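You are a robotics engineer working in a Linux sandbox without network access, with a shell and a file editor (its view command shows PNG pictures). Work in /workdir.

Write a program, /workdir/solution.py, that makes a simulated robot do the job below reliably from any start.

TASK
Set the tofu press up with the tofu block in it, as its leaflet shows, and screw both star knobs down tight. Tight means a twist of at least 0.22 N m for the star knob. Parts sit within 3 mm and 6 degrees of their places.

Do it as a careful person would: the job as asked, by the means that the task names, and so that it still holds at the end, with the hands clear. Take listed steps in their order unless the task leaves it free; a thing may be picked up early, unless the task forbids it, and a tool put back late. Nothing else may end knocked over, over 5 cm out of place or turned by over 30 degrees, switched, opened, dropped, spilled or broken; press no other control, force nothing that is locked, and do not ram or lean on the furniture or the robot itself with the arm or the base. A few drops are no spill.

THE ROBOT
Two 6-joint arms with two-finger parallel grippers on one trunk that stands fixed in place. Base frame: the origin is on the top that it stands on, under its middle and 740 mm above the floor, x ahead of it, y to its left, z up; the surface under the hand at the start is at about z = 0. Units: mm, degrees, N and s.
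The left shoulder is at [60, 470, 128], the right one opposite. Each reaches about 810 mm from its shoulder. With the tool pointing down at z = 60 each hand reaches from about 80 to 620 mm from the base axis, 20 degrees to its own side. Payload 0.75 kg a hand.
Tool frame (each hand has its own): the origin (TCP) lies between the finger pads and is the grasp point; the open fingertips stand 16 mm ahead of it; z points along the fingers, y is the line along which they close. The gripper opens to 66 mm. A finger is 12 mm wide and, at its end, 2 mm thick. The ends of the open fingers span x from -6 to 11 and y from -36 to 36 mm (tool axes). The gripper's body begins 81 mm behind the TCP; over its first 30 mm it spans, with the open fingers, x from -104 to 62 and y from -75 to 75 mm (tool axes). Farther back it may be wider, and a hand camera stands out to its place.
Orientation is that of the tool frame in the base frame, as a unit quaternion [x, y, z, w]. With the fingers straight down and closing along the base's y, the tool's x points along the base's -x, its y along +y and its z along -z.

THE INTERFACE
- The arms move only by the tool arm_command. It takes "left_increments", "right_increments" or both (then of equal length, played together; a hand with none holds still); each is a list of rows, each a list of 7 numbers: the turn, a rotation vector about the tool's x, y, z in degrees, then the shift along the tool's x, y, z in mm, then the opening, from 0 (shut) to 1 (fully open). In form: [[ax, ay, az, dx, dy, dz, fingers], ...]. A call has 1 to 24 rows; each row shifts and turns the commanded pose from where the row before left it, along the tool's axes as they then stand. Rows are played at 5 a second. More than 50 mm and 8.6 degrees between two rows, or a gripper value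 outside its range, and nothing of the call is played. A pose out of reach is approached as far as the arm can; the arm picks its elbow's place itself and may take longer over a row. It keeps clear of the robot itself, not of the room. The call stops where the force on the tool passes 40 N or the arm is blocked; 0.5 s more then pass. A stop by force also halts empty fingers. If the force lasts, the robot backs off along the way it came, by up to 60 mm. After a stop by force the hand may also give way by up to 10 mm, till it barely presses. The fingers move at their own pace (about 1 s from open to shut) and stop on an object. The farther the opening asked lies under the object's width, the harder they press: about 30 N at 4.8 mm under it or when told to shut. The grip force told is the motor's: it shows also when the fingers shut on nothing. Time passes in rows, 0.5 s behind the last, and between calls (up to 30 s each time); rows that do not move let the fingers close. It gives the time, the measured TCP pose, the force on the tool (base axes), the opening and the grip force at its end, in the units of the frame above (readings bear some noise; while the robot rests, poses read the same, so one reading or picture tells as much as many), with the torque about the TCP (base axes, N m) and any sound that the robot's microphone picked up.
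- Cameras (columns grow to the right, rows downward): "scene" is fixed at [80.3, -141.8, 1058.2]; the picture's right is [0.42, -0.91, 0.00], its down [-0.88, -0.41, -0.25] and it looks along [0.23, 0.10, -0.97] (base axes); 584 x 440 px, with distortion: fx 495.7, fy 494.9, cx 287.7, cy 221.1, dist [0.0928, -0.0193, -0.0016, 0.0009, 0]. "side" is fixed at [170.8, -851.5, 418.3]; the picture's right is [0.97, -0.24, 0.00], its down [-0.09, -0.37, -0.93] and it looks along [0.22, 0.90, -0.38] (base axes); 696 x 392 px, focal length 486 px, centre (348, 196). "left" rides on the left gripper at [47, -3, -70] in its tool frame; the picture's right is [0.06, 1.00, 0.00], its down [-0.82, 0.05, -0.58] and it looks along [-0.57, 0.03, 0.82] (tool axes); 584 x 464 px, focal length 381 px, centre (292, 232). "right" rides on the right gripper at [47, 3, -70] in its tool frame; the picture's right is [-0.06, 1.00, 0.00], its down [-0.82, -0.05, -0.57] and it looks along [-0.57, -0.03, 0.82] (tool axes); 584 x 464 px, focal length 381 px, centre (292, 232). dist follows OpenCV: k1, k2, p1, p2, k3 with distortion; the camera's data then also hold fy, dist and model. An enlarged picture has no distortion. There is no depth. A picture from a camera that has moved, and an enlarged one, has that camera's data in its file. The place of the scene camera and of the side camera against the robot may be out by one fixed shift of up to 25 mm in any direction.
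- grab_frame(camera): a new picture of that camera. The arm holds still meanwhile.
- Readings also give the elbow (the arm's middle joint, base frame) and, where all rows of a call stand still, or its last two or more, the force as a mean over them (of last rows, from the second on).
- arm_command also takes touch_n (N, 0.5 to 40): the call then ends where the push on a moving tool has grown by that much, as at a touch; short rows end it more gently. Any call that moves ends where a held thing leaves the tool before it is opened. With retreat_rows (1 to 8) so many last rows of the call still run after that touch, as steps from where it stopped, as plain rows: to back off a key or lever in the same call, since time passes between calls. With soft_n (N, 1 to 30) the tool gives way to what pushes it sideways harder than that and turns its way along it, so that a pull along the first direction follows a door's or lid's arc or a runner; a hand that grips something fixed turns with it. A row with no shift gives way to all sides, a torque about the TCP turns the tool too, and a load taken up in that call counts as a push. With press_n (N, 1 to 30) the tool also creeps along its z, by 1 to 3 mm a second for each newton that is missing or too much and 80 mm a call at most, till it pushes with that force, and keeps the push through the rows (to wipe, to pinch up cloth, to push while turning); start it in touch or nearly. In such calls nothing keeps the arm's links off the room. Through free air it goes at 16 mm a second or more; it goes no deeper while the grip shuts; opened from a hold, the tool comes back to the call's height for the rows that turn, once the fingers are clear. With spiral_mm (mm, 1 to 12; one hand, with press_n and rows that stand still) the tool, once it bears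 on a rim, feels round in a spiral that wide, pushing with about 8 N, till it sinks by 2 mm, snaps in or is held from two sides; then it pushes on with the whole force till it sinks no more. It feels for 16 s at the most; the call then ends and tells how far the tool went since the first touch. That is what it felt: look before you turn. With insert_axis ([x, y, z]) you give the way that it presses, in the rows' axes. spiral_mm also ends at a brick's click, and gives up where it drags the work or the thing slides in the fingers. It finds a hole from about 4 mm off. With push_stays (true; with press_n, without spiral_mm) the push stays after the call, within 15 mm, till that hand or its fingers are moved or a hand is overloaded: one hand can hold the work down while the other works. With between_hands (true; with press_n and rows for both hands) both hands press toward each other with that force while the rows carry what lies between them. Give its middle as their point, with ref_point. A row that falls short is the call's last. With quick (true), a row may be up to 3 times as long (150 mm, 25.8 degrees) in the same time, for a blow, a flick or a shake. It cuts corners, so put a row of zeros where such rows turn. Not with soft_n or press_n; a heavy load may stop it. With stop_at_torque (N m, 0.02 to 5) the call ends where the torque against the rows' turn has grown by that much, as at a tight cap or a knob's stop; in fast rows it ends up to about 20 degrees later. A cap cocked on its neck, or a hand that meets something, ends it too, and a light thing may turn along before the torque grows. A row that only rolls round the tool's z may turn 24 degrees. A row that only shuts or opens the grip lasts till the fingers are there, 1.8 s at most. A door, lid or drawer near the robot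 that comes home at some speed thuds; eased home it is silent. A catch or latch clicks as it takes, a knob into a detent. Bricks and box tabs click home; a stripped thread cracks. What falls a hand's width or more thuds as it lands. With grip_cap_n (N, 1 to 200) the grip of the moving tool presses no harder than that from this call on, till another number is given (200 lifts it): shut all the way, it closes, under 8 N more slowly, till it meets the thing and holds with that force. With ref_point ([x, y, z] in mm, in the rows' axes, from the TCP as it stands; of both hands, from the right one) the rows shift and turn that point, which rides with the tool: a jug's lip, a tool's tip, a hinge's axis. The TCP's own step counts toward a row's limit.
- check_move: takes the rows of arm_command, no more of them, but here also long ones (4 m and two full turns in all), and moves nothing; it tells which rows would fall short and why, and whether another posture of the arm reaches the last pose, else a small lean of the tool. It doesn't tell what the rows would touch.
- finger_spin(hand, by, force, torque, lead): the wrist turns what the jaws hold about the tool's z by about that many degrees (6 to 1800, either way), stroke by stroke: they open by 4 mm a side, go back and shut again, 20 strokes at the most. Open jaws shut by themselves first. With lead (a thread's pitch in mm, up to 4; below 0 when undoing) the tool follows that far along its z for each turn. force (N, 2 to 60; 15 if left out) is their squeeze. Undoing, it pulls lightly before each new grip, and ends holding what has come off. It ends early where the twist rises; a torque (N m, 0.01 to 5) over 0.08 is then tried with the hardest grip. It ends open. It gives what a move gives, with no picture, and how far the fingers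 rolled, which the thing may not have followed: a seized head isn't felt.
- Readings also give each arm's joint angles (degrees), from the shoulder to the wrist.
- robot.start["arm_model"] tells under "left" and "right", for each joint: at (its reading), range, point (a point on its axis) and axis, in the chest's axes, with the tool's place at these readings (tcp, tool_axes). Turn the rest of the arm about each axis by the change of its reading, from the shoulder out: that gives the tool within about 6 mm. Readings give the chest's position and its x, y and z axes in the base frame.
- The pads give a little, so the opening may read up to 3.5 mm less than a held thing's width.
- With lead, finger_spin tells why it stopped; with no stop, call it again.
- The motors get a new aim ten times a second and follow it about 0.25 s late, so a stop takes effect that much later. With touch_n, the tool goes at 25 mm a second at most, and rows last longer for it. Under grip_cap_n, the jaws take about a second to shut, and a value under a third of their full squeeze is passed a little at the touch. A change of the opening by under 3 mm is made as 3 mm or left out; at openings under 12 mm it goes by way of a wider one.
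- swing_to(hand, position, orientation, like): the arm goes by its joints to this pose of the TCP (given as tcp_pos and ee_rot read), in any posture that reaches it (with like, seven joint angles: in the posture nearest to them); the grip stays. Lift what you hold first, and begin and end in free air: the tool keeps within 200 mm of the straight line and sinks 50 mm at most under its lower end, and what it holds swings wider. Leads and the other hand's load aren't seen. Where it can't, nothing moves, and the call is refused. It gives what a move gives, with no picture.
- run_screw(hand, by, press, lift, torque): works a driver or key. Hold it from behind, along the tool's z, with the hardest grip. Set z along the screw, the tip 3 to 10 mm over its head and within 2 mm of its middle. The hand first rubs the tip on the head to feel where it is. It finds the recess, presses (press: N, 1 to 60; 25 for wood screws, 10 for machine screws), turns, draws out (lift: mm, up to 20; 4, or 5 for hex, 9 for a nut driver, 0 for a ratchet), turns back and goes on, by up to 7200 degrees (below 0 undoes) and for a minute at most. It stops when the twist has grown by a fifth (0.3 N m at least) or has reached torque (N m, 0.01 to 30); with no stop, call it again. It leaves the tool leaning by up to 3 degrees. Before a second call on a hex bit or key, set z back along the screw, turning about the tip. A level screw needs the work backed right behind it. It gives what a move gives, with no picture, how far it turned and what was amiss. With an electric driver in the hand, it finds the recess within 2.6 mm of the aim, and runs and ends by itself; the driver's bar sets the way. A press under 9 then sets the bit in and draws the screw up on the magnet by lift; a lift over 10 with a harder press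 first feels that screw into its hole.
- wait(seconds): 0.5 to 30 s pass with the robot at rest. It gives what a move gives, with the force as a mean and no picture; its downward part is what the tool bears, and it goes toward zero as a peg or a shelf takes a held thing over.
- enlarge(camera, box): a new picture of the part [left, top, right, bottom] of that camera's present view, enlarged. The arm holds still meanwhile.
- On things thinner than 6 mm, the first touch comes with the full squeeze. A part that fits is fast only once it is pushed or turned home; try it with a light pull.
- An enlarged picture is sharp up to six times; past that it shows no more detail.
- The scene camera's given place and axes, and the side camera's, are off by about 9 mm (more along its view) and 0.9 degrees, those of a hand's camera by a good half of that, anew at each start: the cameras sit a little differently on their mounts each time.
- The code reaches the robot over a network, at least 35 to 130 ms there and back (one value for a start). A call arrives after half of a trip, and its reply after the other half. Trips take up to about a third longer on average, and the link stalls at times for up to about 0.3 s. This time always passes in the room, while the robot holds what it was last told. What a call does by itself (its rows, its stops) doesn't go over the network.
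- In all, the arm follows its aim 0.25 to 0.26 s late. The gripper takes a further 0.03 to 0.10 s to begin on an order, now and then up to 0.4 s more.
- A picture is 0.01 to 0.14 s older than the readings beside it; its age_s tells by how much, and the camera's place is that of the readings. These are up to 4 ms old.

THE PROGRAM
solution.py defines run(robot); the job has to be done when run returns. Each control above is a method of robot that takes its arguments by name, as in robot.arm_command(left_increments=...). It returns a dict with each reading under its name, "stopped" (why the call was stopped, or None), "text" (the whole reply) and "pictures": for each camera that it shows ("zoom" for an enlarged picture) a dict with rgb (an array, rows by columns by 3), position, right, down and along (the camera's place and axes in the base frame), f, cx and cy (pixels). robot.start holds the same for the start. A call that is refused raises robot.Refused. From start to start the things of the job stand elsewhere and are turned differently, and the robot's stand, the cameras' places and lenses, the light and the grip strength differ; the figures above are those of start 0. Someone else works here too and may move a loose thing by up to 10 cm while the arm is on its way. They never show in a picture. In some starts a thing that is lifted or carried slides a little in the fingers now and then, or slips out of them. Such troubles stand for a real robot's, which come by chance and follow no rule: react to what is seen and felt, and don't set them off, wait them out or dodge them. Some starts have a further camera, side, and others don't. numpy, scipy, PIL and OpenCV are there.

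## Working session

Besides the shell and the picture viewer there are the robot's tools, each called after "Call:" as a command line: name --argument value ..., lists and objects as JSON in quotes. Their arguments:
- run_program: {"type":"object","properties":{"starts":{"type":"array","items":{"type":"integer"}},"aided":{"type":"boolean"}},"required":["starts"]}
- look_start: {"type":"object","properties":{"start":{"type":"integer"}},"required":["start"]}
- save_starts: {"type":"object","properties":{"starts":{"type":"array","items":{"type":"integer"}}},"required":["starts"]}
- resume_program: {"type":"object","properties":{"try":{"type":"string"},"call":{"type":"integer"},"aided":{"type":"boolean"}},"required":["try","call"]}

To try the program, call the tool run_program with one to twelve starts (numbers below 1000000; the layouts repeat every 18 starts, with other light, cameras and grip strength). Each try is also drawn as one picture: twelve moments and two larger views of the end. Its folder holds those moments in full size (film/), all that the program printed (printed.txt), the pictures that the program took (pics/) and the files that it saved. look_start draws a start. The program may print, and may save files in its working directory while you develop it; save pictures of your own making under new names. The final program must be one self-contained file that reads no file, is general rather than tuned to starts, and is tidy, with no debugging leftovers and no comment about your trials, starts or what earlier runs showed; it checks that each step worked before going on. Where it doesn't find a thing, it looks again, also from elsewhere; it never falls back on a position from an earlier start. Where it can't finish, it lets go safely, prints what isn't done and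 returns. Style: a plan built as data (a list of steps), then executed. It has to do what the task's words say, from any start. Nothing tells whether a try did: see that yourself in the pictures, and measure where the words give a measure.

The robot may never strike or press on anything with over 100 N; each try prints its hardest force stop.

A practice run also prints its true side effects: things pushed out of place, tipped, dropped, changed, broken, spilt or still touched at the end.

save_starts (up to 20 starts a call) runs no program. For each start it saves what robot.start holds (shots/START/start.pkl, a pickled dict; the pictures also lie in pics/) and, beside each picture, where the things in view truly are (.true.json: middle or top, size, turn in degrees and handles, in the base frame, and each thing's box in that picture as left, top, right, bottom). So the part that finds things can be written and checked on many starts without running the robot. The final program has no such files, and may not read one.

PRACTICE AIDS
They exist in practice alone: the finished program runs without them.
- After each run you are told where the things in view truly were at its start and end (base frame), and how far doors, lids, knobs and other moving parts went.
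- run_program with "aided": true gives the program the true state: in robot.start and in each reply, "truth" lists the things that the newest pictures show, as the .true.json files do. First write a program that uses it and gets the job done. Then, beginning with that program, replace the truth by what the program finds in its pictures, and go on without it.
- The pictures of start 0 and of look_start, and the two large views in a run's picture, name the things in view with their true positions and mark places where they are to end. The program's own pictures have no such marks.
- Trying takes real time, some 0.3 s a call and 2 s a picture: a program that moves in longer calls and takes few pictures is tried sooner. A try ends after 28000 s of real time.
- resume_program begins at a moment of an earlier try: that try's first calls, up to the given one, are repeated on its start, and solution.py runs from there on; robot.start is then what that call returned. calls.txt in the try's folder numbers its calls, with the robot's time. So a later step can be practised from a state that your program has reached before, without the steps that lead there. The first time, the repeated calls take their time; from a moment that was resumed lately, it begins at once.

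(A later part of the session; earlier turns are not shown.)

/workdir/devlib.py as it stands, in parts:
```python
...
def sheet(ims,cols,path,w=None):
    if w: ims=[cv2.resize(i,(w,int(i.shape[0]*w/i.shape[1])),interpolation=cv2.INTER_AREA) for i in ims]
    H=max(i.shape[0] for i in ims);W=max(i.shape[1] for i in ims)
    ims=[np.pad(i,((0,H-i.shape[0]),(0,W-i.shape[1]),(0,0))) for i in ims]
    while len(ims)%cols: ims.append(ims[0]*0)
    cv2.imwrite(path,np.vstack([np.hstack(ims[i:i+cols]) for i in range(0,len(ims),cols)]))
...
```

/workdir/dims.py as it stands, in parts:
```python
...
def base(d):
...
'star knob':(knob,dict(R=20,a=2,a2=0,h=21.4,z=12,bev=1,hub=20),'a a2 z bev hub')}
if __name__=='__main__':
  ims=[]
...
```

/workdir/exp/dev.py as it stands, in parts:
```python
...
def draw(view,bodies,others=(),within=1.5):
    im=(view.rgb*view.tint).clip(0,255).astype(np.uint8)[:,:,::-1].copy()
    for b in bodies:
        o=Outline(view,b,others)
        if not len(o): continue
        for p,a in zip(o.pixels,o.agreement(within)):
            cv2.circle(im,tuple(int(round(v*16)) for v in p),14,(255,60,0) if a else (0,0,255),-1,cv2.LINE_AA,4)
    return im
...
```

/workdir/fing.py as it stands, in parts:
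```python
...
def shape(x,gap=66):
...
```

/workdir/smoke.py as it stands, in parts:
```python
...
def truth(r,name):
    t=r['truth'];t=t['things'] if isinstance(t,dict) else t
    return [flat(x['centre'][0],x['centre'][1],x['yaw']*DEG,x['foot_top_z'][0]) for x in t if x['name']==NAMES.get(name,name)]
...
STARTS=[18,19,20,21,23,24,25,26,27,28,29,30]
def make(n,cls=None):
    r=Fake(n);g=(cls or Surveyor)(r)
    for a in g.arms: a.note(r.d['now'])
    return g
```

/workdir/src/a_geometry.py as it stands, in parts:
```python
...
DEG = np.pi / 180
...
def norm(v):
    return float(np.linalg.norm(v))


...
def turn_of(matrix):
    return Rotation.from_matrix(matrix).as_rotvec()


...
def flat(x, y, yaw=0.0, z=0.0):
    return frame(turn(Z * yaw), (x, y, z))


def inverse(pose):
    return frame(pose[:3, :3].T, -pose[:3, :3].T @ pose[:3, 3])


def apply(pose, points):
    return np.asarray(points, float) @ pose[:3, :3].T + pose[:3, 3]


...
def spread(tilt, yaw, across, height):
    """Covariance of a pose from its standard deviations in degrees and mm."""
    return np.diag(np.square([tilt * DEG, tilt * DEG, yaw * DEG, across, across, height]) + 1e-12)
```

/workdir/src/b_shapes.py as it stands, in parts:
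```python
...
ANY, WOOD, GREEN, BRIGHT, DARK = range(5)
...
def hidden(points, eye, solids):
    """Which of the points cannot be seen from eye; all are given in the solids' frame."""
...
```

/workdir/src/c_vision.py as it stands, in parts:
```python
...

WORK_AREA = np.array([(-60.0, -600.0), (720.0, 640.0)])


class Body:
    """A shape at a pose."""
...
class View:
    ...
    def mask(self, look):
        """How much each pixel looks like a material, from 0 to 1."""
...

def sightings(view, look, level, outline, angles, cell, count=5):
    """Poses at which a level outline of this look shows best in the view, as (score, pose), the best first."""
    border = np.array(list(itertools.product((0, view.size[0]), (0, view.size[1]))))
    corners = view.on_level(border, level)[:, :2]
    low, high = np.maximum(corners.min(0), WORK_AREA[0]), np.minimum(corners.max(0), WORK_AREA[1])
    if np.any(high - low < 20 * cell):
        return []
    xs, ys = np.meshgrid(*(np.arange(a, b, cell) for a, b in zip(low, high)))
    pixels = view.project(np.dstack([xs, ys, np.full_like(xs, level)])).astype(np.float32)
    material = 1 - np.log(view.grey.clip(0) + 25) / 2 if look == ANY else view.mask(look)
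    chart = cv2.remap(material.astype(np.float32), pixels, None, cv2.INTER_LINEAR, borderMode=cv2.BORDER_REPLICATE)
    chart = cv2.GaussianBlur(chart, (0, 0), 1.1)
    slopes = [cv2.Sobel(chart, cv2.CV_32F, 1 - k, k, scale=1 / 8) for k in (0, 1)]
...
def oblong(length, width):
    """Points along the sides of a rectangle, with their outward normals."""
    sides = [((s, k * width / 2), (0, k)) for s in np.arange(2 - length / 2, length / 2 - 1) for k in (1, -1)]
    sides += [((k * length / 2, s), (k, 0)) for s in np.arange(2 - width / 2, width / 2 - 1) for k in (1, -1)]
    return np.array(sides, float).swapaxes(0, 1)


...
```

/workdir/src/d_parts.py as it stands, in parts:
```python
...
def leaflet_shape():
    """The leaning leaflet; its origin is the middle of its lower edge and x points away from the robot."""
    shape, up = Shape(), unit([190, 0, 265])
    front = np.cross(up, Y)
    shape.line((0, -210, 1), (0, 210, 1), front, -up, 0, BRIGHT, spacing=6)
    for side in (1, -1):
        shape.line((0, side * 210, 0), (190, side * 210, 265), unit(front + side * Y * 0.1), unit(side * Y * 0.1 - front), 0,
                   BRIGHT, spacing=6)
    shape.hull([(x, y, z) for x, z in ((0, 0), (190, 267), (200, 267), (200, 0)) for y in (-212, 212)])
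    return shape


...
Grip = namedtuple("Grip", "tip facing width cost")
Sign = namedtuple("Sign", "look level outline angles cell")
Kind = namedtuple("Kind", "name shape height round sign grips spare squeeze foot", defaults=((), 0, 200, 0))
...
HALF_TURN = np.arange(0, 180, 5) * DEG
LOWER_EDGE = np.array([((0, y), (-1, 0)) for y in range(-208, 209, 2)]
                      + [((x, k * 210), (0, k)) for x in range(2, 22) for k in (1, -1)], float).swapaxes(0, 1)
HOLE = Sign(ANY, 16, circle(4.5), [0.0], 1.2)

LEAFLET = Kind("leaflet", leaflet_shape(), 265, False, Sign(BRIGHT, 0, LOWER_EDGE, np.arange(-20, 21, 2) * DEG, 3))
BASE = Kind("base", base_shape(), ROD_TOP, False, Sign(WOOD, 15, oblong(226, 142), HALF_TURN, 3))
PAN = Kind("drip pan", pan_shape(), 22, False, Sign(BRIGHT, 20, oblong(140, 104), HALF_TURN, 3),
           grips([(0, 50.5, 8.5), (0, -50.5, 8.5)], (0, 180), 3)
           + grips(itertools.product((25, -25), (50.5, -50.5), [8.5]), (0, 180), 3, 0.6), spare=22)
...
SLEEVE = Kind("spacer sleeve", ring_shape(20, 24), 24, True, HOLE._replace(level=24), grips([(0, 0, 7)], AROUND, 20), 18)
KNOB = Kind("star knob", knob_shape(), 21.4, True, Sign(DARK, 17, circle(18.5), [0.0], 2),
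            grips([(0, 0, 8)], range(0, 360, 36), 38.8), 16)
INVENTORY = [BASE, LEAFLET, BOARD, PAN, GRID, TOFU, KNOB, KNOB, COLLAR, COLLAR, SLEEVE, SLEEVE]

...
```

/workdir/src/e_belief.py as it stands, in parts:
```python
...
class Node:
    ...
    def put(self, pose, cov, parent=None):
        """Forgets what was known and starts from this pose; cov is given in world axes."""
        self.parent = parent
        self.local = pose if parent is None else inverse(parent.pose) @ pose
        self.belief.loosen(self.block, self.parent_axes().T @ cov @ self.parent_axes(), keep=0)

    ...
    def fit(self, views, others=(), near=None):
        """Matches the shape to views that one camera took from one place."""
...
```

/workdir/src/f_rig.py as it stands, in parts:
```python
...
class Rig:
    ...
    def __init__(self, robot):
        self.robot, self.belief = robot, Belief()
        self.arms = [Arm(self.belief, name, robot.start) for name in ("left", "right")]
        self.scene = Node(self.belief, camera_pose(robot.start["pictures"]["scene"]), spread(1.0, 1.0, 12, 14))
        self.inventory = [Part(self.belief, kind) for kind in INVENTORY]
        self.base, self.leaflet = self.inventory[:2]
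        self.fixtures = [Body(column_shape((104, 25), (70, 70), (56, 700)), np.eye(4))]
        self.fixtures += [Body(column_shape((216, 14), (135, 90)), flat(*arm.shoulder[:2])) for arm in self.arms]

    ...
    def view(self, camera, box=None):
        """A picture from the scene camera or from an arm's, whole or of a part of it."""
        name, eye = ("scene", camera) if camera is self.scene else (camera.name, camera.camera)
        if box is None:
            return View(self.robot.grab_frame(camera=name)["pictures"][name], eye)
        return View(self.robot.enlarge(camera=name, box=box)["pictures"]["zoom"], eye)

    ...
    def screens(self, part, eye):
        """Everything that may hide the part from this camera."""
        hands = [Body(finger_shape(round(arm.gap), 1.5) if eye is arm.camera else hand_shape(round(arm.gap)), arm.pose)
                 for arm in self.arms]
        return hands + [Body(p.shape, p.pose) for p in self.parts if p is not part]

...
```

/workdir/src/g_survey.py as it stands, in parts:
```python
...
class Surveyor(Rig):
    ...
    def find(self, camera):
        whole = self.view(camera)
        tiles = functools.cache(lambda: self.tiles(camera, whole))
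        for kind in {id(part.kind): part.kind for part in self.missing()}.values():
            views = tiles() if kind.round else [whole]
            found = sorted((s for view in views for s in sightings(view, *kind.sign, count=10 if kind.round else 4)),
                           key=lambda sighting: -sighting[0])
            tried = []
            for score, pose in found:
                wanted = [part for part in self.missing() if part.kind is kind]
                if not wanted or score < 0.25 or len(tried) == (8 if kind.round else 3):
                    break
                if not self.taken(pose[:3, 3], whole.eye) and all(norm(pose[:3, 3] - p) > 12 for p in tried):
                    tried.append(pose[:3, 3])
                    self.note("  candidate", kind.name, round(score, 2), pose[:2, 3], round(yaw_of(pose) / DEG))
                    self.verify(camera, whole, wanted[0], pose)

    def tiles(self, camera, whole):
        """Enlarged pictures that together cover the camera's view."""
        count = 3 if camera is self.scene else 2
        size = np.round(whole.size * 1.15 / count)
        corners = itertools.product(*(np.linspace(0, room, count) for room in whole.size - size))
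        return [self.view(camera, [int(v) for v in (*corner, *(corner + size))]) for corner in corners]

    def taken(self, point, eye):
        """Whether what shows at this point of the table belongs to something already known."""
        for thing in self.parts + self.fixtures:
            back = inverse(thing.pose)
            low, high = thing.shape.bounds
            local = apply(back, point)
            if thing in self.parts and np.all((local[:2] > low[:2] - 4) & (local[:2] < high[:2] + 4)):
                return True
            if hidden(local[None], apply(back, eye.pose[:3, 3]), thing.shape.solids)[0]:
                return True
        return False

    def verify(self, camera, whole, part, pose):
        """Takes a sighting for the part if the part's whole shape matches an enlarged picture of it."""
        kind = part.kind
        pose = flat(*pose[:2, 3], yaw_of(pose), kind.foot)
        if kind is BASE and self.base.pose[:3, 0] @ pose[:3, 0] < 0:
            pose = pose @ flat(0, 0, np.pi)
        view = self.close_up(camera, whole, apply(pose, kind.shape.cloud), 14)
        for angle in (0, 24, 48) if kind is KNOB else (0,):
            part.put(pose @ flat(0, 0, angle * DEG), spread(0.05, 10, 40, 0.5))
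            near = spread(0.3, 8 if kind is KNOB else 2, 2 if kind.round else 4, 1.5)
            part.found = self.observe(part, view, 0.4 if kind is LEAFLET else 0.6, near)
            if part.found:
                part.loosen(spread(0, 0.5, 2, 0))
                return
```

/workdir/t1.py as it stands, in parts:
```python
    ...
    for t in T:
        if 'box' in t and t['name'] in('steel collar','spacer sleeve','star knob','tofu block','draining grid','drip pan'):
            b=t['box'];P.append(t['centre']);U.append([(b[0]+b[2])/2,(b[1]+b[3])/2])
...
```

View /workdir/tmp/a.jpg

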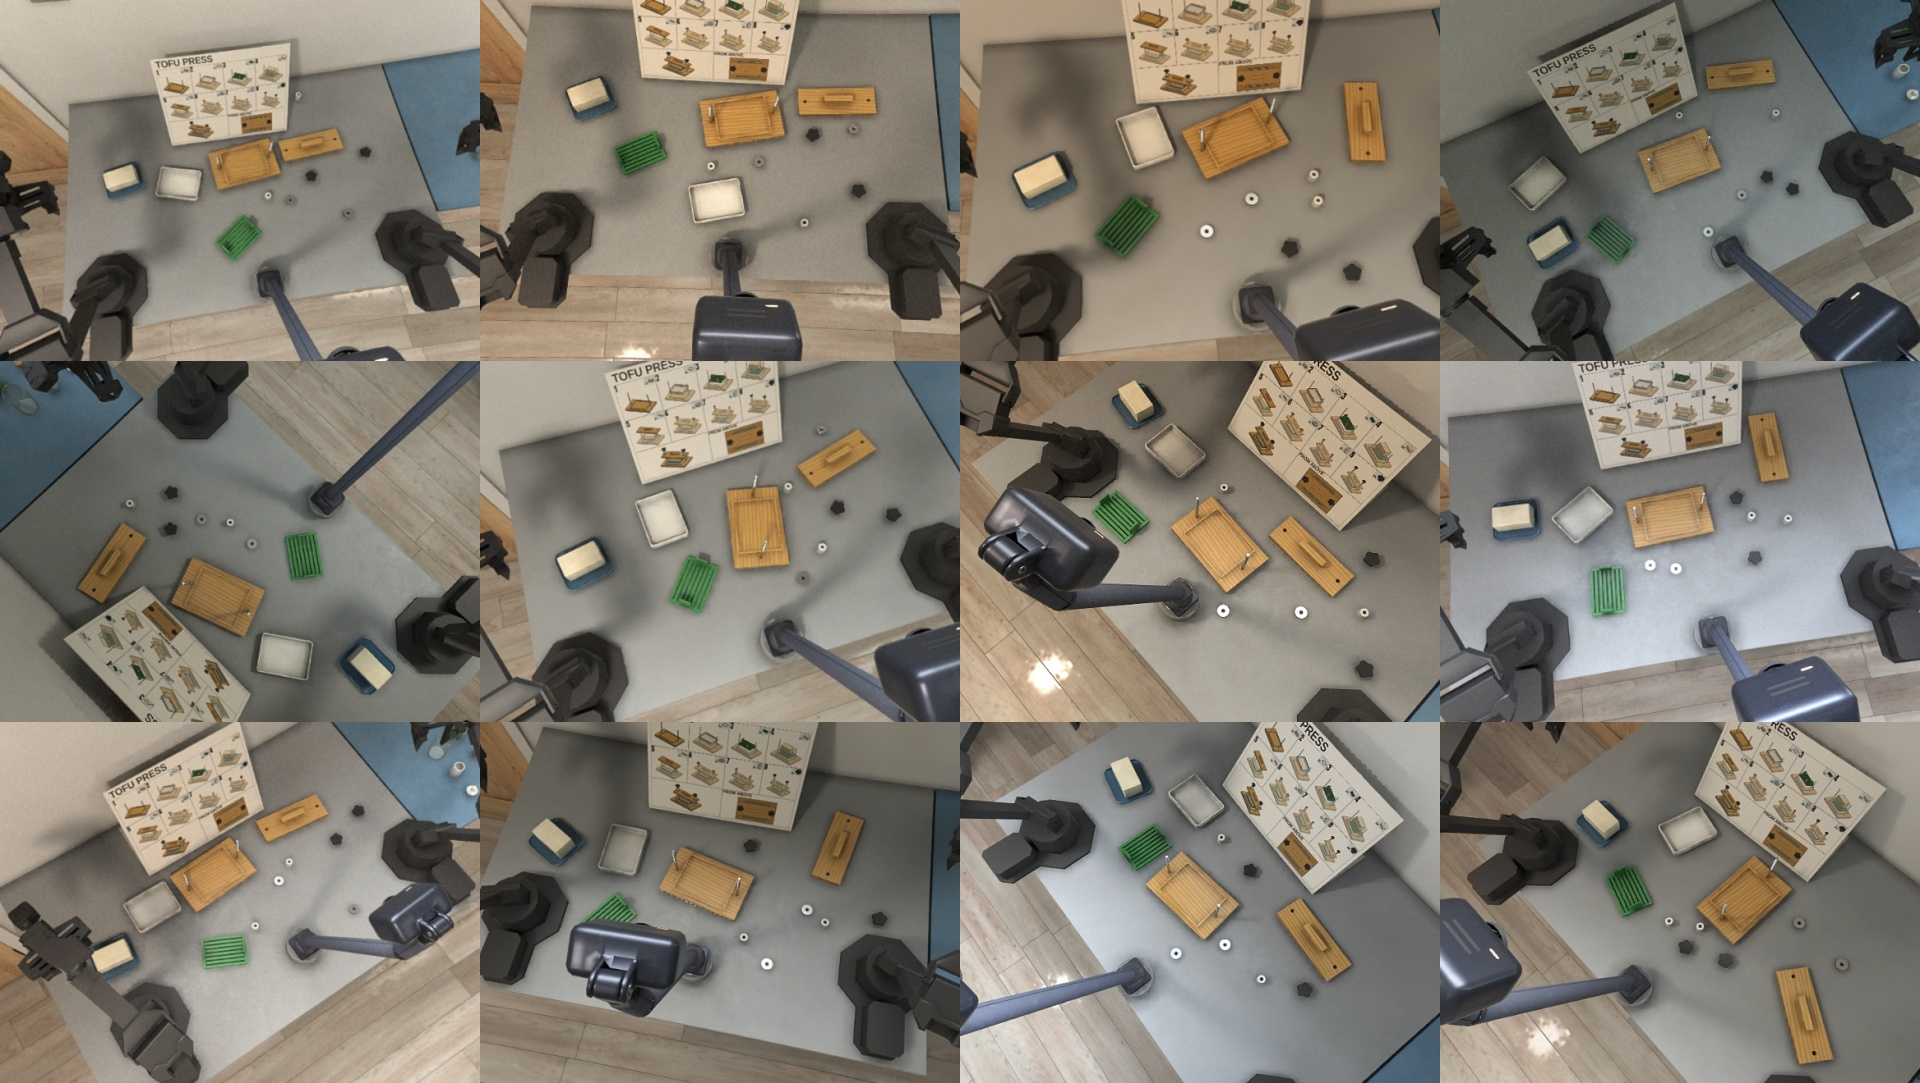

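```bash
cd /workdir && cat > t2.py <<'E'
from smoke import *
for n in STARTS:
    g=make(n);v=g.view(g.scene)
    T=truth(g.robot.start,'leaflet') or truth(g.robot.d['scene'],'leaflet')
    S=sightings(v,*LEAFLET.sign,count=30)
    S=[s for s in S if 330<s[1][0,3]<620]
    sc,pose=S[0]
    L=g.leaflet;L.put(pose,spread(4,3,20,0.5))
    f=L.fit([v],g.screens(L,v.eye),spread(3,2,4,1));print(n,round(sc,2),pose[:3,3],f.pose[:3,3],turn_of(f.pose[:3,:3])/DEG,round(f.share,2),f.count,[(t@flat(0,0,90*DEG)@flat(-96,0))[:2,3] for t in T])
E
python3 t2.py
```

```text
18 0.89 [522.  39.   0.] [507.01  45.45  23.87] [-0.32 -5.93 -0.38] 0.98 57 [array([517.,  43.])]
19 0.92 [519.  60.   0.] [505.65  59.36  20.98] [ 0.05 -4.91 -1.61] 1.0 56 [array([513.06,  56.35])]
20 0.95 [528.  15.   0.] [522.01  15.42   7.72] [ 0.18 -3.1  -0.51] 1.0 66 [array([530.,  15.])]
21 0.81 [465.  45.   0.] [455.72  45.74  19.56] [-0.46 -5.22  2.21] 0.98 62 [array([481.01,  59.32])]
23 0.84 [552.  30.   0.] [549.38  31.72  18.95] [ 2.   -3.06 -0.13] 0.96 53 [array([530.,  15.])]
24 0.9 [555.   9.   0.] [539.42   8.22  24.77] [-0.56 -5.63  1.2 ] 0.98 65 []
25 0.9 [429.  75.   0.] [418.58  72.54  18.72] [ 1.04 -4.64 -0.06] 0.97 65 [array([431.01,  64.68])]
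26 0.95 [516.  42.   0.] [511.14  42.19   4.17] [ 0.29 -3.25  2.93] 1.0 61 [array([525.13,  27.98])]
27 0.9 [462.  51.   0.] [450.95  59.58  23.45] [-0.7  -6.56  0.51] 0.98 62 [array([437.,  49.])]
28 0.89 [459.  18.   0.] [447.97  15.49  15.25] [ 0.23 -4.59  0.38] 1.0 63 []
29 0.93 [531. 114.   0.] [525.59 108.5   12.02] [ 0.41 -4.34 -1.63] 0.97 62 [array([528.06,  96.35])]
30 0.91 [543. 102.   0.] [535.25  95.43  12.61] [ 0.54 -4.71  3.52] 0.97 65 [array([526.13,  99.98])]
```

```bash
cd /workdir && sed -i 's/unit(\[190, 0, 265\])/unit([134, 0, 265])/; s/(190, side \* 210, 265)/(134, side * 210, 265)/; s/((0, 0), (190, 267), (200, 267), (200, 0))/((0, 0), (134, 267), (145, 267), (200, 0))/' src/d_parts.py && python3 t2.py
```

```text
18 0.89 [522.  39.   0.] [511.31  45.34  15.6 ] [-0.32 -0.19 -0.39] 1.0 52 [array([517.,  43.])]
19 0.92 [519.  60.   0.] [509.72  59.32  13.12] [ 0.16  0.17 -1.58] 1.0 56 [array([513.06,  56.35])]
20 0.95 [528.  15.   0.] [525.99  15.22   0.88] [ 0.04  2.34 -0.57] 1.0 67 [array([530.,  15.])]
21 0.81 [465.  45.   0.] [458.68  45.38  11.91] [-0.86  1.28  2.11] 1.0 58 [array([481.01,  59.32])]
23 0.84 [552.  30.   0.] [550.63  32.    12.  ] [ 0.22 -0.6  -0.37] 1.0 50 [array([530.,  15.])]
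24 0.9 [555.   9.   0.] [543.27   7.99  18.02] [-0.75 -0.02  1.14] 1.0 62 []
25 0.9 [429.  75.   0.] [422.    72.97  12.06] [1.23 0.8  0.02] 1.0 62 [array([431.01,  64.68])]
26 0.95 [516.  42.   0.] [514.93  42.24  -3.22] [0.17 2.14 2.99] 1.0 60 [array([525.13,  27.98])]
27 0.9 [462.  51.   0.] [454.7   58.63  14.89] [-1.16 -0.33  0.4 ] 1.0 59 [array([437.,  49.])]
28 0.89 [459.  18.   0.] [452.    15.71   8.26] [0.21 1.04 0.36] 1.0 62 []
29 0.93 [531. 114.   0.] [528.84 109.24   4.43] [ 0.89  1.64 -1.53] 1.0 58 [array([528.06,  96.35])]
30 0.91 [543. 102.   0.] [539.58  96.34   4.81] [0.73 0.76 3.65] 1.0 60 [array([526.13,  99.98])]
```

```bash
cd /workdir && python3 - <<'E'
import re
p='src/c_vision.py';s=open(p).read()
s=s.replace('''WORK_AREA = np.array([(-60.0, -600.0), (720.0, 640.0)])


''','')
s=s.replace('def sightings(view, look, level, outline, angles, cell, count=5):','def sightings(view, look, level, outline, angles, cell, area, count):')
s=s.replace('WORK_AREA[0]','area[0]').replace('WORK_AREA[1]','area[1]')
open(p,'w').write(s)
p='src/d_parts.py';s=open(p).read()
s=s.replace('Sign = namedtuple("Sign", "look level outline angles cell")','Sign = namedtuple("Sign", "look level outline angles cell area", defaults=[((-80, -620), (740, 660))])')
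s=s.replace('''LEAFLET = Kind("leaflet", leaflet_shape(), 265, False, Sign(BRIGHT, 0, LOWER_EDGE, np.arange(-20, 21, 2) * DEG, 3))''',
'''LEAFLET = Kind("leaflet", leaflet_shape(), 265, False,
               Sign(BRIGHT, 0, LOWER_EDGE, np.arange(-20, 21, 2) * DEG, 3, ((300, -450), (610, 550))))''')
s=s.replace('INVENTORY = [BASE, LEAFLET,','INVENTORY = [LEAFLET, BASE,')
open(p,'w').write(s)
p='src/f_rig.py';s=open(p).read()
s=s.replace('self.base, self.leaflet = self.inventory[:2]','self.leaflet, self.base = self.inventory[:2]')
open(p,'w').write(s)
p='src/g_survey.py';s=open(p).read()
s=s.replace('''spread(0.05, 10, 40, 0.5))''','''spread(2, 10, 40, 25) if kind is LEAFLET else spread(0.05, 10, 40, 0.5))''')
open(p,'w').write(s)
E
cat > t3.py <<'E'
from smoke import *
from multiprocessing import Pool
def one(n):
    cv2.setNumThreads(1)
    g=make(n);log=[];ims=[]
    g.note=lambda *w:log.append(' '.join(map(str,w)))
    def trace(part,view,fit,good):
        log.append(f"    fit {part.name} {'ok' if good else 'BAD'} sh {fit.share:.2f} n {fit.count} sur {fit.surprise:.1f} {fit.pose[:3,3]}")
        im=draw(view,[Body(part.shape,fit.pose)]);cv2.putText(im,f"{len(ims)} {part.name} {fit.share:.2f}",(5,30),0,1,(0,255,0) if good else (0,0,255),2);ims.append(im)
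    g.trace=trace
    t=time.process_time();g.find(g.scene);t=time.process_time()-t
    open(f'tmp/s{n}.txt','w').write('\n'.join(log));sheet(ims,8,f'tmp/s{n}.jpg',w=240)
    o=[];T0=truth(g.robot.start,'base')[0];off=g.base.pose[:2,3]-T0[:2,3]
    for p in g.inventory[1:]:
        T=truth(g.robot.start,p.name)
        o.append(p.name.split()[-1]+' '+('MISSING' if not p.found else str(round(min(norm(p.pose[:2,3]-t[:2,3]-off) for t in T)))))
    return f'{n} {g.leaflet.found} off {off} '+', '.join(o)+f' t={t:.0f} fits {len(ims)}'
if __name__=='__main__':
    for r in Pool(4).map(one,[int(a) for a in sys.argv[1:]] or STARTS): print(r)
E
nproc; OMP_NUM_THREADS=1 OPENBLAS_NUM_THREADS=1 python3 t3.py
```

```text
2multiprocessing.pool.RemoteTraceback: 
"""
Traceback (most recent call last):
  File "/workdir/t3.py", line 11, in one
    t=time.process_time();g.find(g.scene);t=time.process_time()-t
                          ~~~~~~^^^^^^^^^
  File "/workdir/src/g_survey.py", line 67, in find
    self.verify(camera, whole, wanted[0], pose)
    ~~~~~~~~~~~^^^^^^^^^^^^^^^^^^^^^^^^^^^^^^^^
  File "/workdir/src/g_survey.py", line 94, in verify
    view = self.close_up(camera, whole, apply(pose, kind.shape.cloud), 14)
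  File "/workdir/src/f_rig.py", line 95, in close_up
    return self.view(camera, [int(v) for v in (*corner, *(corner + size))])
           ~~~~~~~~~^^^^^^^^^^^^^^^^^^^^^^^^^^^^^^^^^^^^^^^^^^^^^^^^^^^^^^^
  File "/workdir/src/f_rig.py", line 81, in view
    return View(self.robot.enlarge(camera=name, box=box)["pictures"]["zoom"], eye)
                ~~~~~~~~~~~~~~~~~~^^^^^^^^^^^^^^^^^^^^^^
  File "/workdir/smoke.py", line 14, in enlarge
    c=cv2.undistortPoints(np.array([[[(box[0]+box[2])/2,(box[1]+box[3])/2]]],float),K,np.array(p0.get('dist') or [0]*5,float))[0,0]
                                                                                               ^^^^^^^^^^^^^^^^^^^^^^^
ValueError: The truth value of an array with more than one element is ambiguous. Use a.any() or a.all()
"""

The above exception was the direct cause of the following exception:

Traceback (most recent call last):
  File "/workdir/t3.py", line 19, in <module>
    for r in Pool(4).map(one,[int(a) for a in sys.argv[1:]] or STARTS): print(r)
             ~~~~~~~~~~~^^^^^^^^^^^^^^^^^^^^^^^^^^^^^^^^^^^^^^^^^^^^^^
ValueError: The truth value of an array with more than one element is ambiguous. Use a.any() or a.all()
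```

```bash
cd /workdir && sed -i "s/np.array(p0.get('dist') or \[0\]\*5,float)/np.array(p0.get('dist',[0]*5),float)/" smoke.py && sed -i 's/Pool(4)/Pool(2)/' t3.py && export OMP_NUM_THREADS=1 OPENBLAS_NUM_THREADS=1 && time python3 t3.py 2>&1 | tail -20
```

```text
18 True off [-17.02   7.34] base 0, board 1, pan 1, grid 1, block 2, knob 1, knob 1, collar 2, collar 1, sleeve 1, sleeve 1 t=6 fits 14
19 True off [-9.6  6.4] base 0, board 1, pan 1, grid 1, block 1, knob 1, knob 1, collar 1, collar 1, sleeve 1, sleeve 0 t=6 fits 14
20 True off [4.07 0.74] base 0, board 2, pan 2, grid 3, block 4, knob 2, knob MISSING, collar 1, collar 1, sleeve 2, sleeve MISSING t=8 fits 38
21 True off [-17.83  -9.36] base 0, board 6, pan MISSING, grid 6, block 9, knob 7, knob 5, collar 4, collar 4, sleeve 3, sleeve 6 t=5 fits 13
23 True off [4.6 4.6] base 0, board 4, pan 3, grid 3, block 5, knob 4, knob 2, collar 2, collar 3, sleeve 2, sleeve 5 t=6 fits 14
24 True off [10.13 10.47] base 0, board 1, pan 1, grid 1, block 3, knob 0, knob 1, collar 1, collar 1, sleeve 1, sleeve 1 t=6 fits 14
25 True off [-12.71  -6.95] base 0, board 2, pan MISSING, grid 4, block 5, knob 8, knob 5, collar 4, collar 3, sleeve 6, sleeve 1 t=5 fits 12
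26 True off [-14.08   8.75] base 0, board 1, pan 1, grid 1, block 1, knob 1, knob 1, collar 0, collar 0, sleeve 1, sleeve 1 t=5 fits 14
27 True off [-3.56 22.38] base 0, board 7, pan 4, grid 6, block 8, knob 9, knob 11, collar 5, collar 11, sleeve 6, sleeve 6 t=6 fits 15
28 True off [11.06 -3.29] base 0, board 3, pan 1, grid MISSING, block 2, knob 5, knob 1, collar 3, collar 3, sleeve 2, sleeve 4 t=6 fits 17
29 True off [-0.18 -1.43] base 0, board 7, pan 5, grid 5, block 9, knob 9, knob 3, collar 4, collar 5, sleeve 7, sleeve 3 t=5 fits 14
30 True off [  3.62 -10.53] base 0, board 1, pan 1, grid 1, block 2, knob 1, knob 1, collar 0, collar 1, sleeve 1, sleeve 1 t=5 fits 14
real	0m35.732s
user	1m7.031s
sys	0m3.390s
```

```bash
cd /workdir && grep -A3 "pan" tmp/s21.txt | head -8; grep -A3 pan tmp/s25.txt | head; grep -A2 grid tmp/s28.txt; grep -A1 "sleeve" tmp/s20.txt | head -30
```

```text
  candidate draining grid 0.57 [ 88. 247.] 145
    fit draining grid BAD sh 0.59 n 364 sur 0.8 [ 82.12 245.9    3.34]
  candidate draining grid 0.44 [ 88. 217.] 60
    fit draining grid BAD sh 0.34 n 277 sur 0.3 [ 84.68 212.99  -1.38]
  candidate draining grid 0.38 [121. 250.] 100
    fit draining grid BAD sh 0.16 n 413 sur 0.8 [128.06 249.61  -1.71]
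  candidate tofu block 0.96 [277. 451.] 60
    fit tofu block ok sh 0.84 n 111 sur 0.2 [278.4  450.72   3.27]
  candidate spacer sleeve 0.95 [ 288.29 -178.26] 0
    fit spacer sleeve ok sh 0.81 n 89 sur 0.0 [ 289.37 -179.23   -0.08]
  candidate spacer sleeve 0.69 [ -18.8  -204.77] 0
    fit spacer sleeve BAD sh 0.12 n 92 sur 0.0 [ -22.87 -200.63    0.08]
  candidate spacer sleeve 0.66 [ 72.4  568.68] 0
    fit spacer sleeve BAD sh 0.32 n 90 sur 0.0 [ 65.42 566.6    0.28]
  candidate spacer sleeve 0.65 [417.4  619.45] 0
    fit spacer sleeve BAD sh 0.19 n 21 sur 0.0 [418.72 616.33  -0.01]
  candidate spacer sleeve 0.65 [ 716.99 -571.57] 0
    fit spacer sleeve BAD sh 0.18 n 60 sur 0.0 [ 715.8  -578.87   -0.12]
  candidate spacer sleeve 0.65 [ -23.6  -173.57] 0
    fit spacer sleeve BAD sh 0.15 n 92 sur 0.0 [ -25.06 -173.87   -0.09]
  candidate spacer sleeve 0.64 [369.4  515.05] 0
    fit spacer sleeve BAD sh 0.50 n 34 sur 0.0 [362.15 511.64   0.04]
  candidate spacer sleeve 0.63 [401.8  420.25] 0
    fit spacer sleeve BAD sh 0.38 n 73 sur 0.0 [403.09 422.13   0.01]
```

View /workdir/tmp/s20.jpg

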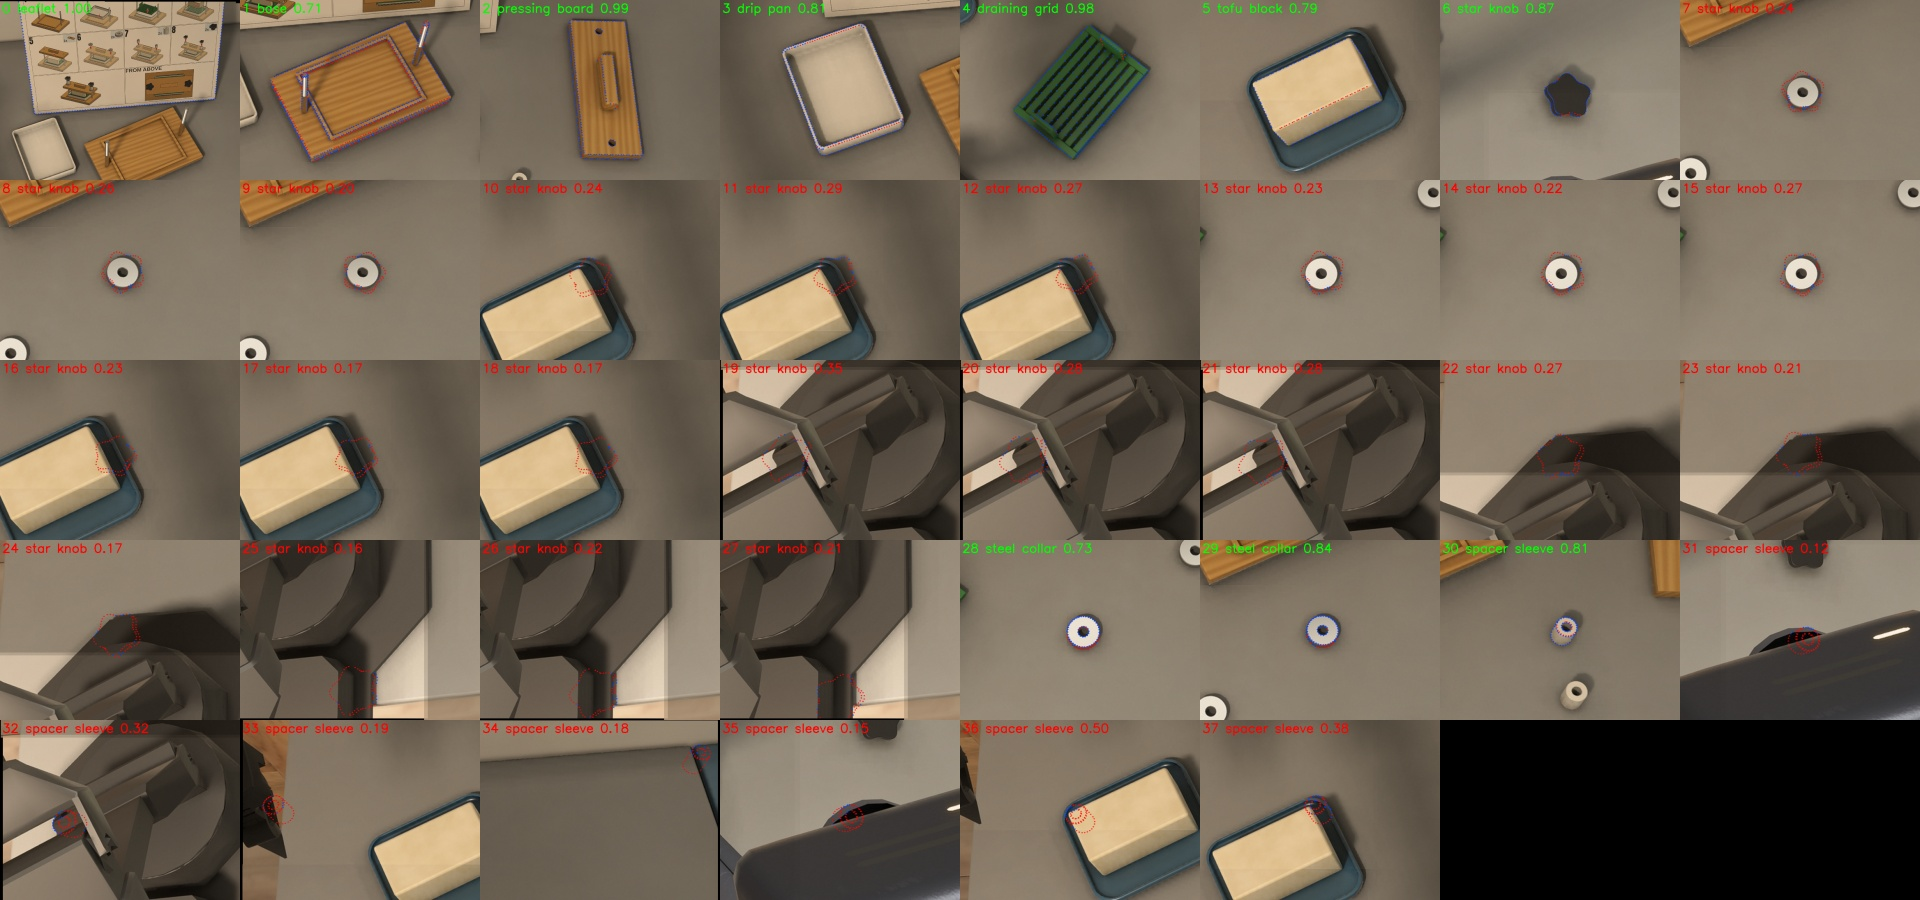

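```bash
cd /workdir && python3 - <<'E'
from smoke import *
g=make(20);g.note=lambda *w:0;g.find(g.scene);w=g.view(g.scene)
for kind in (SLEEVE,KNOB):
    S=sorted((s for v in g.tiles(g.scene,w) for s in sightings(v,*kind.sign,count=10)),key=lambda s:-s[0])
    for sc,p in S[:7]: print(kind.name,round(sc,2),p[:3,3],g.taken(p[:3,3],w.eye))
print(g.scene.pose[:3,3])
ims=[]
for n in (21,25):
    g=make(n);w=g.view(g.scene);print(truth(g.robot.start,'drip pan')[0][:3,3])
    for sc,p in sightings(w,*PAN.sign,count=8): print(round(sc,2),p[:3,3])
    ims.append(cv2.cvtColor((w.mask(BRIGHT)*255).astype(np.uint8),cv2.COLOR_GRAY2BGR));ims.append(draw(w,[]))
sheet(ims,2,'tmp/a.jpg')
E
```

```text
spacer sleeve 0.98 [176.8   87.21  24.  ] True
spacer sleeve 0.97 [177.1  87.6  24. ] True
spacer sleeve 0.96 [244.3 -25.2  24. ] True
spacer sleeve 0.95 [ 223.4  -175.79   24.  ] True
spacer sleeve 0.95 [ 288.2  -178.19   24.  ] True
spacer sleeve 0.95 [ 683.32 -187.32   24.  ] True
spacer sleeve 0.94 [ 683.29 -187.48   24.  ] True
star knob 0.96 [  56.   -218.58   17.  ] True
star knob 0.96 [120.   -94.58  17.  ] True
star knob 0.85 [245.42 -25.6   17.  ] True
star knob 0.68 [399.45 410.73  17.  ] False
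star knob 0.67 [179.42  86.4   17.  ] True
star knob 0.65 [178.    85.95  17.  ] True
star knob 0.63 [259.42 222.4   17.  ] True
[-112.39  141.31 1074.86]
[442. 417.   0.]
0.53 [502. 193.  20.]
0.52 [508.  67.  20.]
0.48 [ 514. -101.   20.]
0.46 [508.  46.  20.]
0.43 [559. 199.  20.]
0.43 [511. -32.  20.]
0.43 [ 592. -137.   20.]
0.42 [511.   4.  20.]
[273. 316.   0.]
0.64 [160.    46.63  20.  ]
0.63 [163.    -7.37  20.  ]
0.57 [463.   -67.37  20.  ]
0.56 [550.   -64.37  20.  ]
0.55 [154.    10.63  20.  ]
0.53 [163.    28.63  20.  ]
0.52 [478.   109.63  20.  ]
0.51 [ 229.   -472.37   20.  ]
```

View /workdir/tmp/a.jpg

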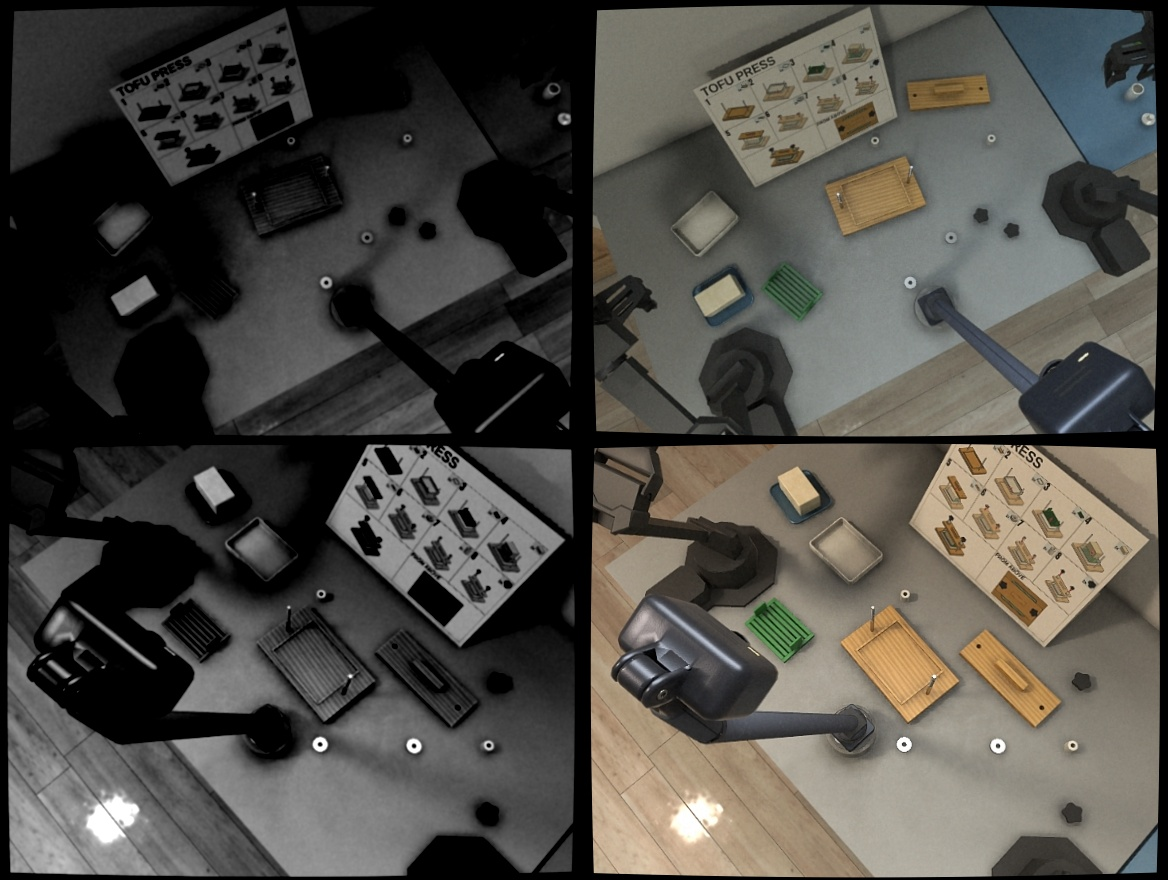

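```bash
cd /workdir && python3 - <<'E'
p='src/d_parts.py';s=open(p).read()
s=s.replace('''HOLE = Sign(''','''PAN_RIM = np.concatenate([oblong(132, 96), oblong(142, 106) * [[[1]], [[-1]]]], axis=1)
HOLE = Sign(''')
s=s.replace('Sign(BRIGHT, 20, oblong(140, 104), HALF_TURN, 3)','Sign(ANY, 22, PAN_RIM, np.arange(0, 180, 3) * DEG, 2)')
open(p,'w').write(s)
p='src/g_survey.py';s=open(p).read()
a=s.index('        for thing in self.parts + self.fixtures:');b=s.index('    def verify')
s=s[:a]+'''        for thing in self.parts + self.fixtures:
            back = inverse(thing.pose)
            low, high = thing.shape.bounds
            local = apply(back, point)
            if np.all((local[:2] > low[:2] - 4) & (local[:2] < high[:2] + 4)):
                return True
            if thing in self.parts and hidden(local[None], apply(back, eye.pose[:3, 3]), thing.shape.solids)[0]:
                return True
        return False

'''+s[b:]
s=s.replace('count=10 if kind.round else 4','count=10 if kind.round else 20')
open(p,'w').write(s)
E
export OMP_NUM_THREADS=1 OPENBLAS_NUM_THREADS=1 && time python3 t3.py 2>&1 | tail -20; grep -h -A1 "candidate drip" tmp/s??.txt | grep -v '^--' | paste - -
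```

```text
18 True off [-16.98   7.15] base 0, board 1, pan 1, grid 1, block 2, knob 1, knob 1, collar 2, collar 1, sleeve 1, sleeve 1 t=6 fits 14
19 True off [-9.18  6.33] base 0, board 1, pan 1, grid 1, block 1, knob 1, knob 1, collar 1, collar 1, sleeve 1, sleeve 0 t=7 fits 14
20 True off [ 3.73 -0.32] base 0, board 3, pan 2, grid 4, block 5, knob 3, knob 2, collar 2, collar 1, sleeve 2, sleeve 2 t=6 fits 12
21 True off [-17.7  -10.18] base 0, board 6, pan 9, grid 6, block 9, knob 7, knob 5, collar 4, collar 4, sleeve 3, sleeve 6 t=6 fits 14
23 True off [4.48 4.3 ] base 0, board 4, pan 3, grid 3, block 5, knob 4, knob 2, collar 2, collar 3, sleeve 5, sleeve 3 t=6 fits 14
24 True off [10.14 10.26] base 0, board 1, pan 1, grid 1, block 3, knob 0, knob 1, collar 1, collar 1, sleeve 1, sleeve 1 t=7 fits 14
25 True off [-11.36  -6.12] base 0, board 2, pan 3, grid 4, block 5, knob 8, knob 5, collar 3, collar 4, sleeve 5, sleeve 1 t=6 fits 14
26 True off [-14.25   8.68] base 0, board 1, pan 1, grid 1, block 1, knob 1, knob 1, collar 0, collar 0, sleeve 1, sleeve 1 t=6 fits 14
27 True off [-3.6  22.34] base 0, board 7, pan 4, grid 6, block 8, knob 8, knob 11, collar 5, collar 11, sleeve 6, sleeve 6 t=7 fits 15
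28 True off [11.07 -3.47] base 0, board 3, pan 1, grid MISSING, block 2, knob 5, knob 1, collar 3, collar 3, sleeve 2, sleeve 4 t=7 fits 16
29 True off [-0.03 -1.55] base 0, board 7, pan 5, grid 5, block 9, knob 9, knob 3, collar 4, collar 5, sleeve 7, sleeve 3 t=7 fits 14
30 True off [  3.57 -11.15] base 0, board 1, pan 1, grid 1, block 2, knob 1, knob 1, collar 0, collar 1, sleeve 1, sleeve 1 t=6 fits 14
  candidate drip pan 0.45 [350. 250.] 75	    fit drip pan ok sh 0.93 n 319 sur 1.3 [350.26 249.76   4.32]
  candidate drip pan 0.51 [142.  44.] 102	    fit drip pan ok sh 0.88 n 317 sur 0.7 [142.02  42.61   2.88]
  candidate drip pan 0.56 [430. 212.] 15	    fit drip pan ok sh 0.81 n 294 sur 1.0 [431.33 211.39   4.14]
  candidate drip pan 0.51 [416. 414.] 111	    fit drip pan ok sh 0.78 n 297 sur 1.9 [415.79 412.81   6.24]
  candidate drip pan 0.46 [396. 226.] 123	    fit drip pan ok sh 0.97 n 317 sur 0.5 [397.5  226.     2.33]
  candidate drip pan 0.53 [408. 200.] 3	    fit drip pan ok sh 0.78 n 249 sur 1.0 [407.98 199.39   4.28]
  candidate drip pan 0.49 [258.   306.55] 93	    fit drip pan ok sh 0.99 n 350 sur 0.8 [259.24 308.1   -1.87]
  candidate drip pan 0.47 [362. 312.] 126	    fit drip pan ok sh 0.92 n 321 sur 0.3 [363.47 311.72   2.03]
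  candidate drip pan 0.44 [334. 324.] 90	    fit drip pan ok sh 0.77 n 283 sur 2.2 [334.05 324.04   7.89]
  candidate drip pan 0.48 [286. 258.] 0	    fit drip pan ok sh 1.00 n 360 sur 0.2 [286.47 257.23   1.56]
  candidate drip pan 0.5 [434. 308.] 93	    fit drip pan ok sh 0.86 n 333 sur 0.5 [437.32 308.19  -1.91]
  candidate drip pan 0.52 [414. 220.] 165	    fit drip pan ok sh 0.84 n 369 sur 0.5 [415.43 220.46  -0.02]
real	0m40.491s
user	1m15.313s
sys	0m4.180s
```

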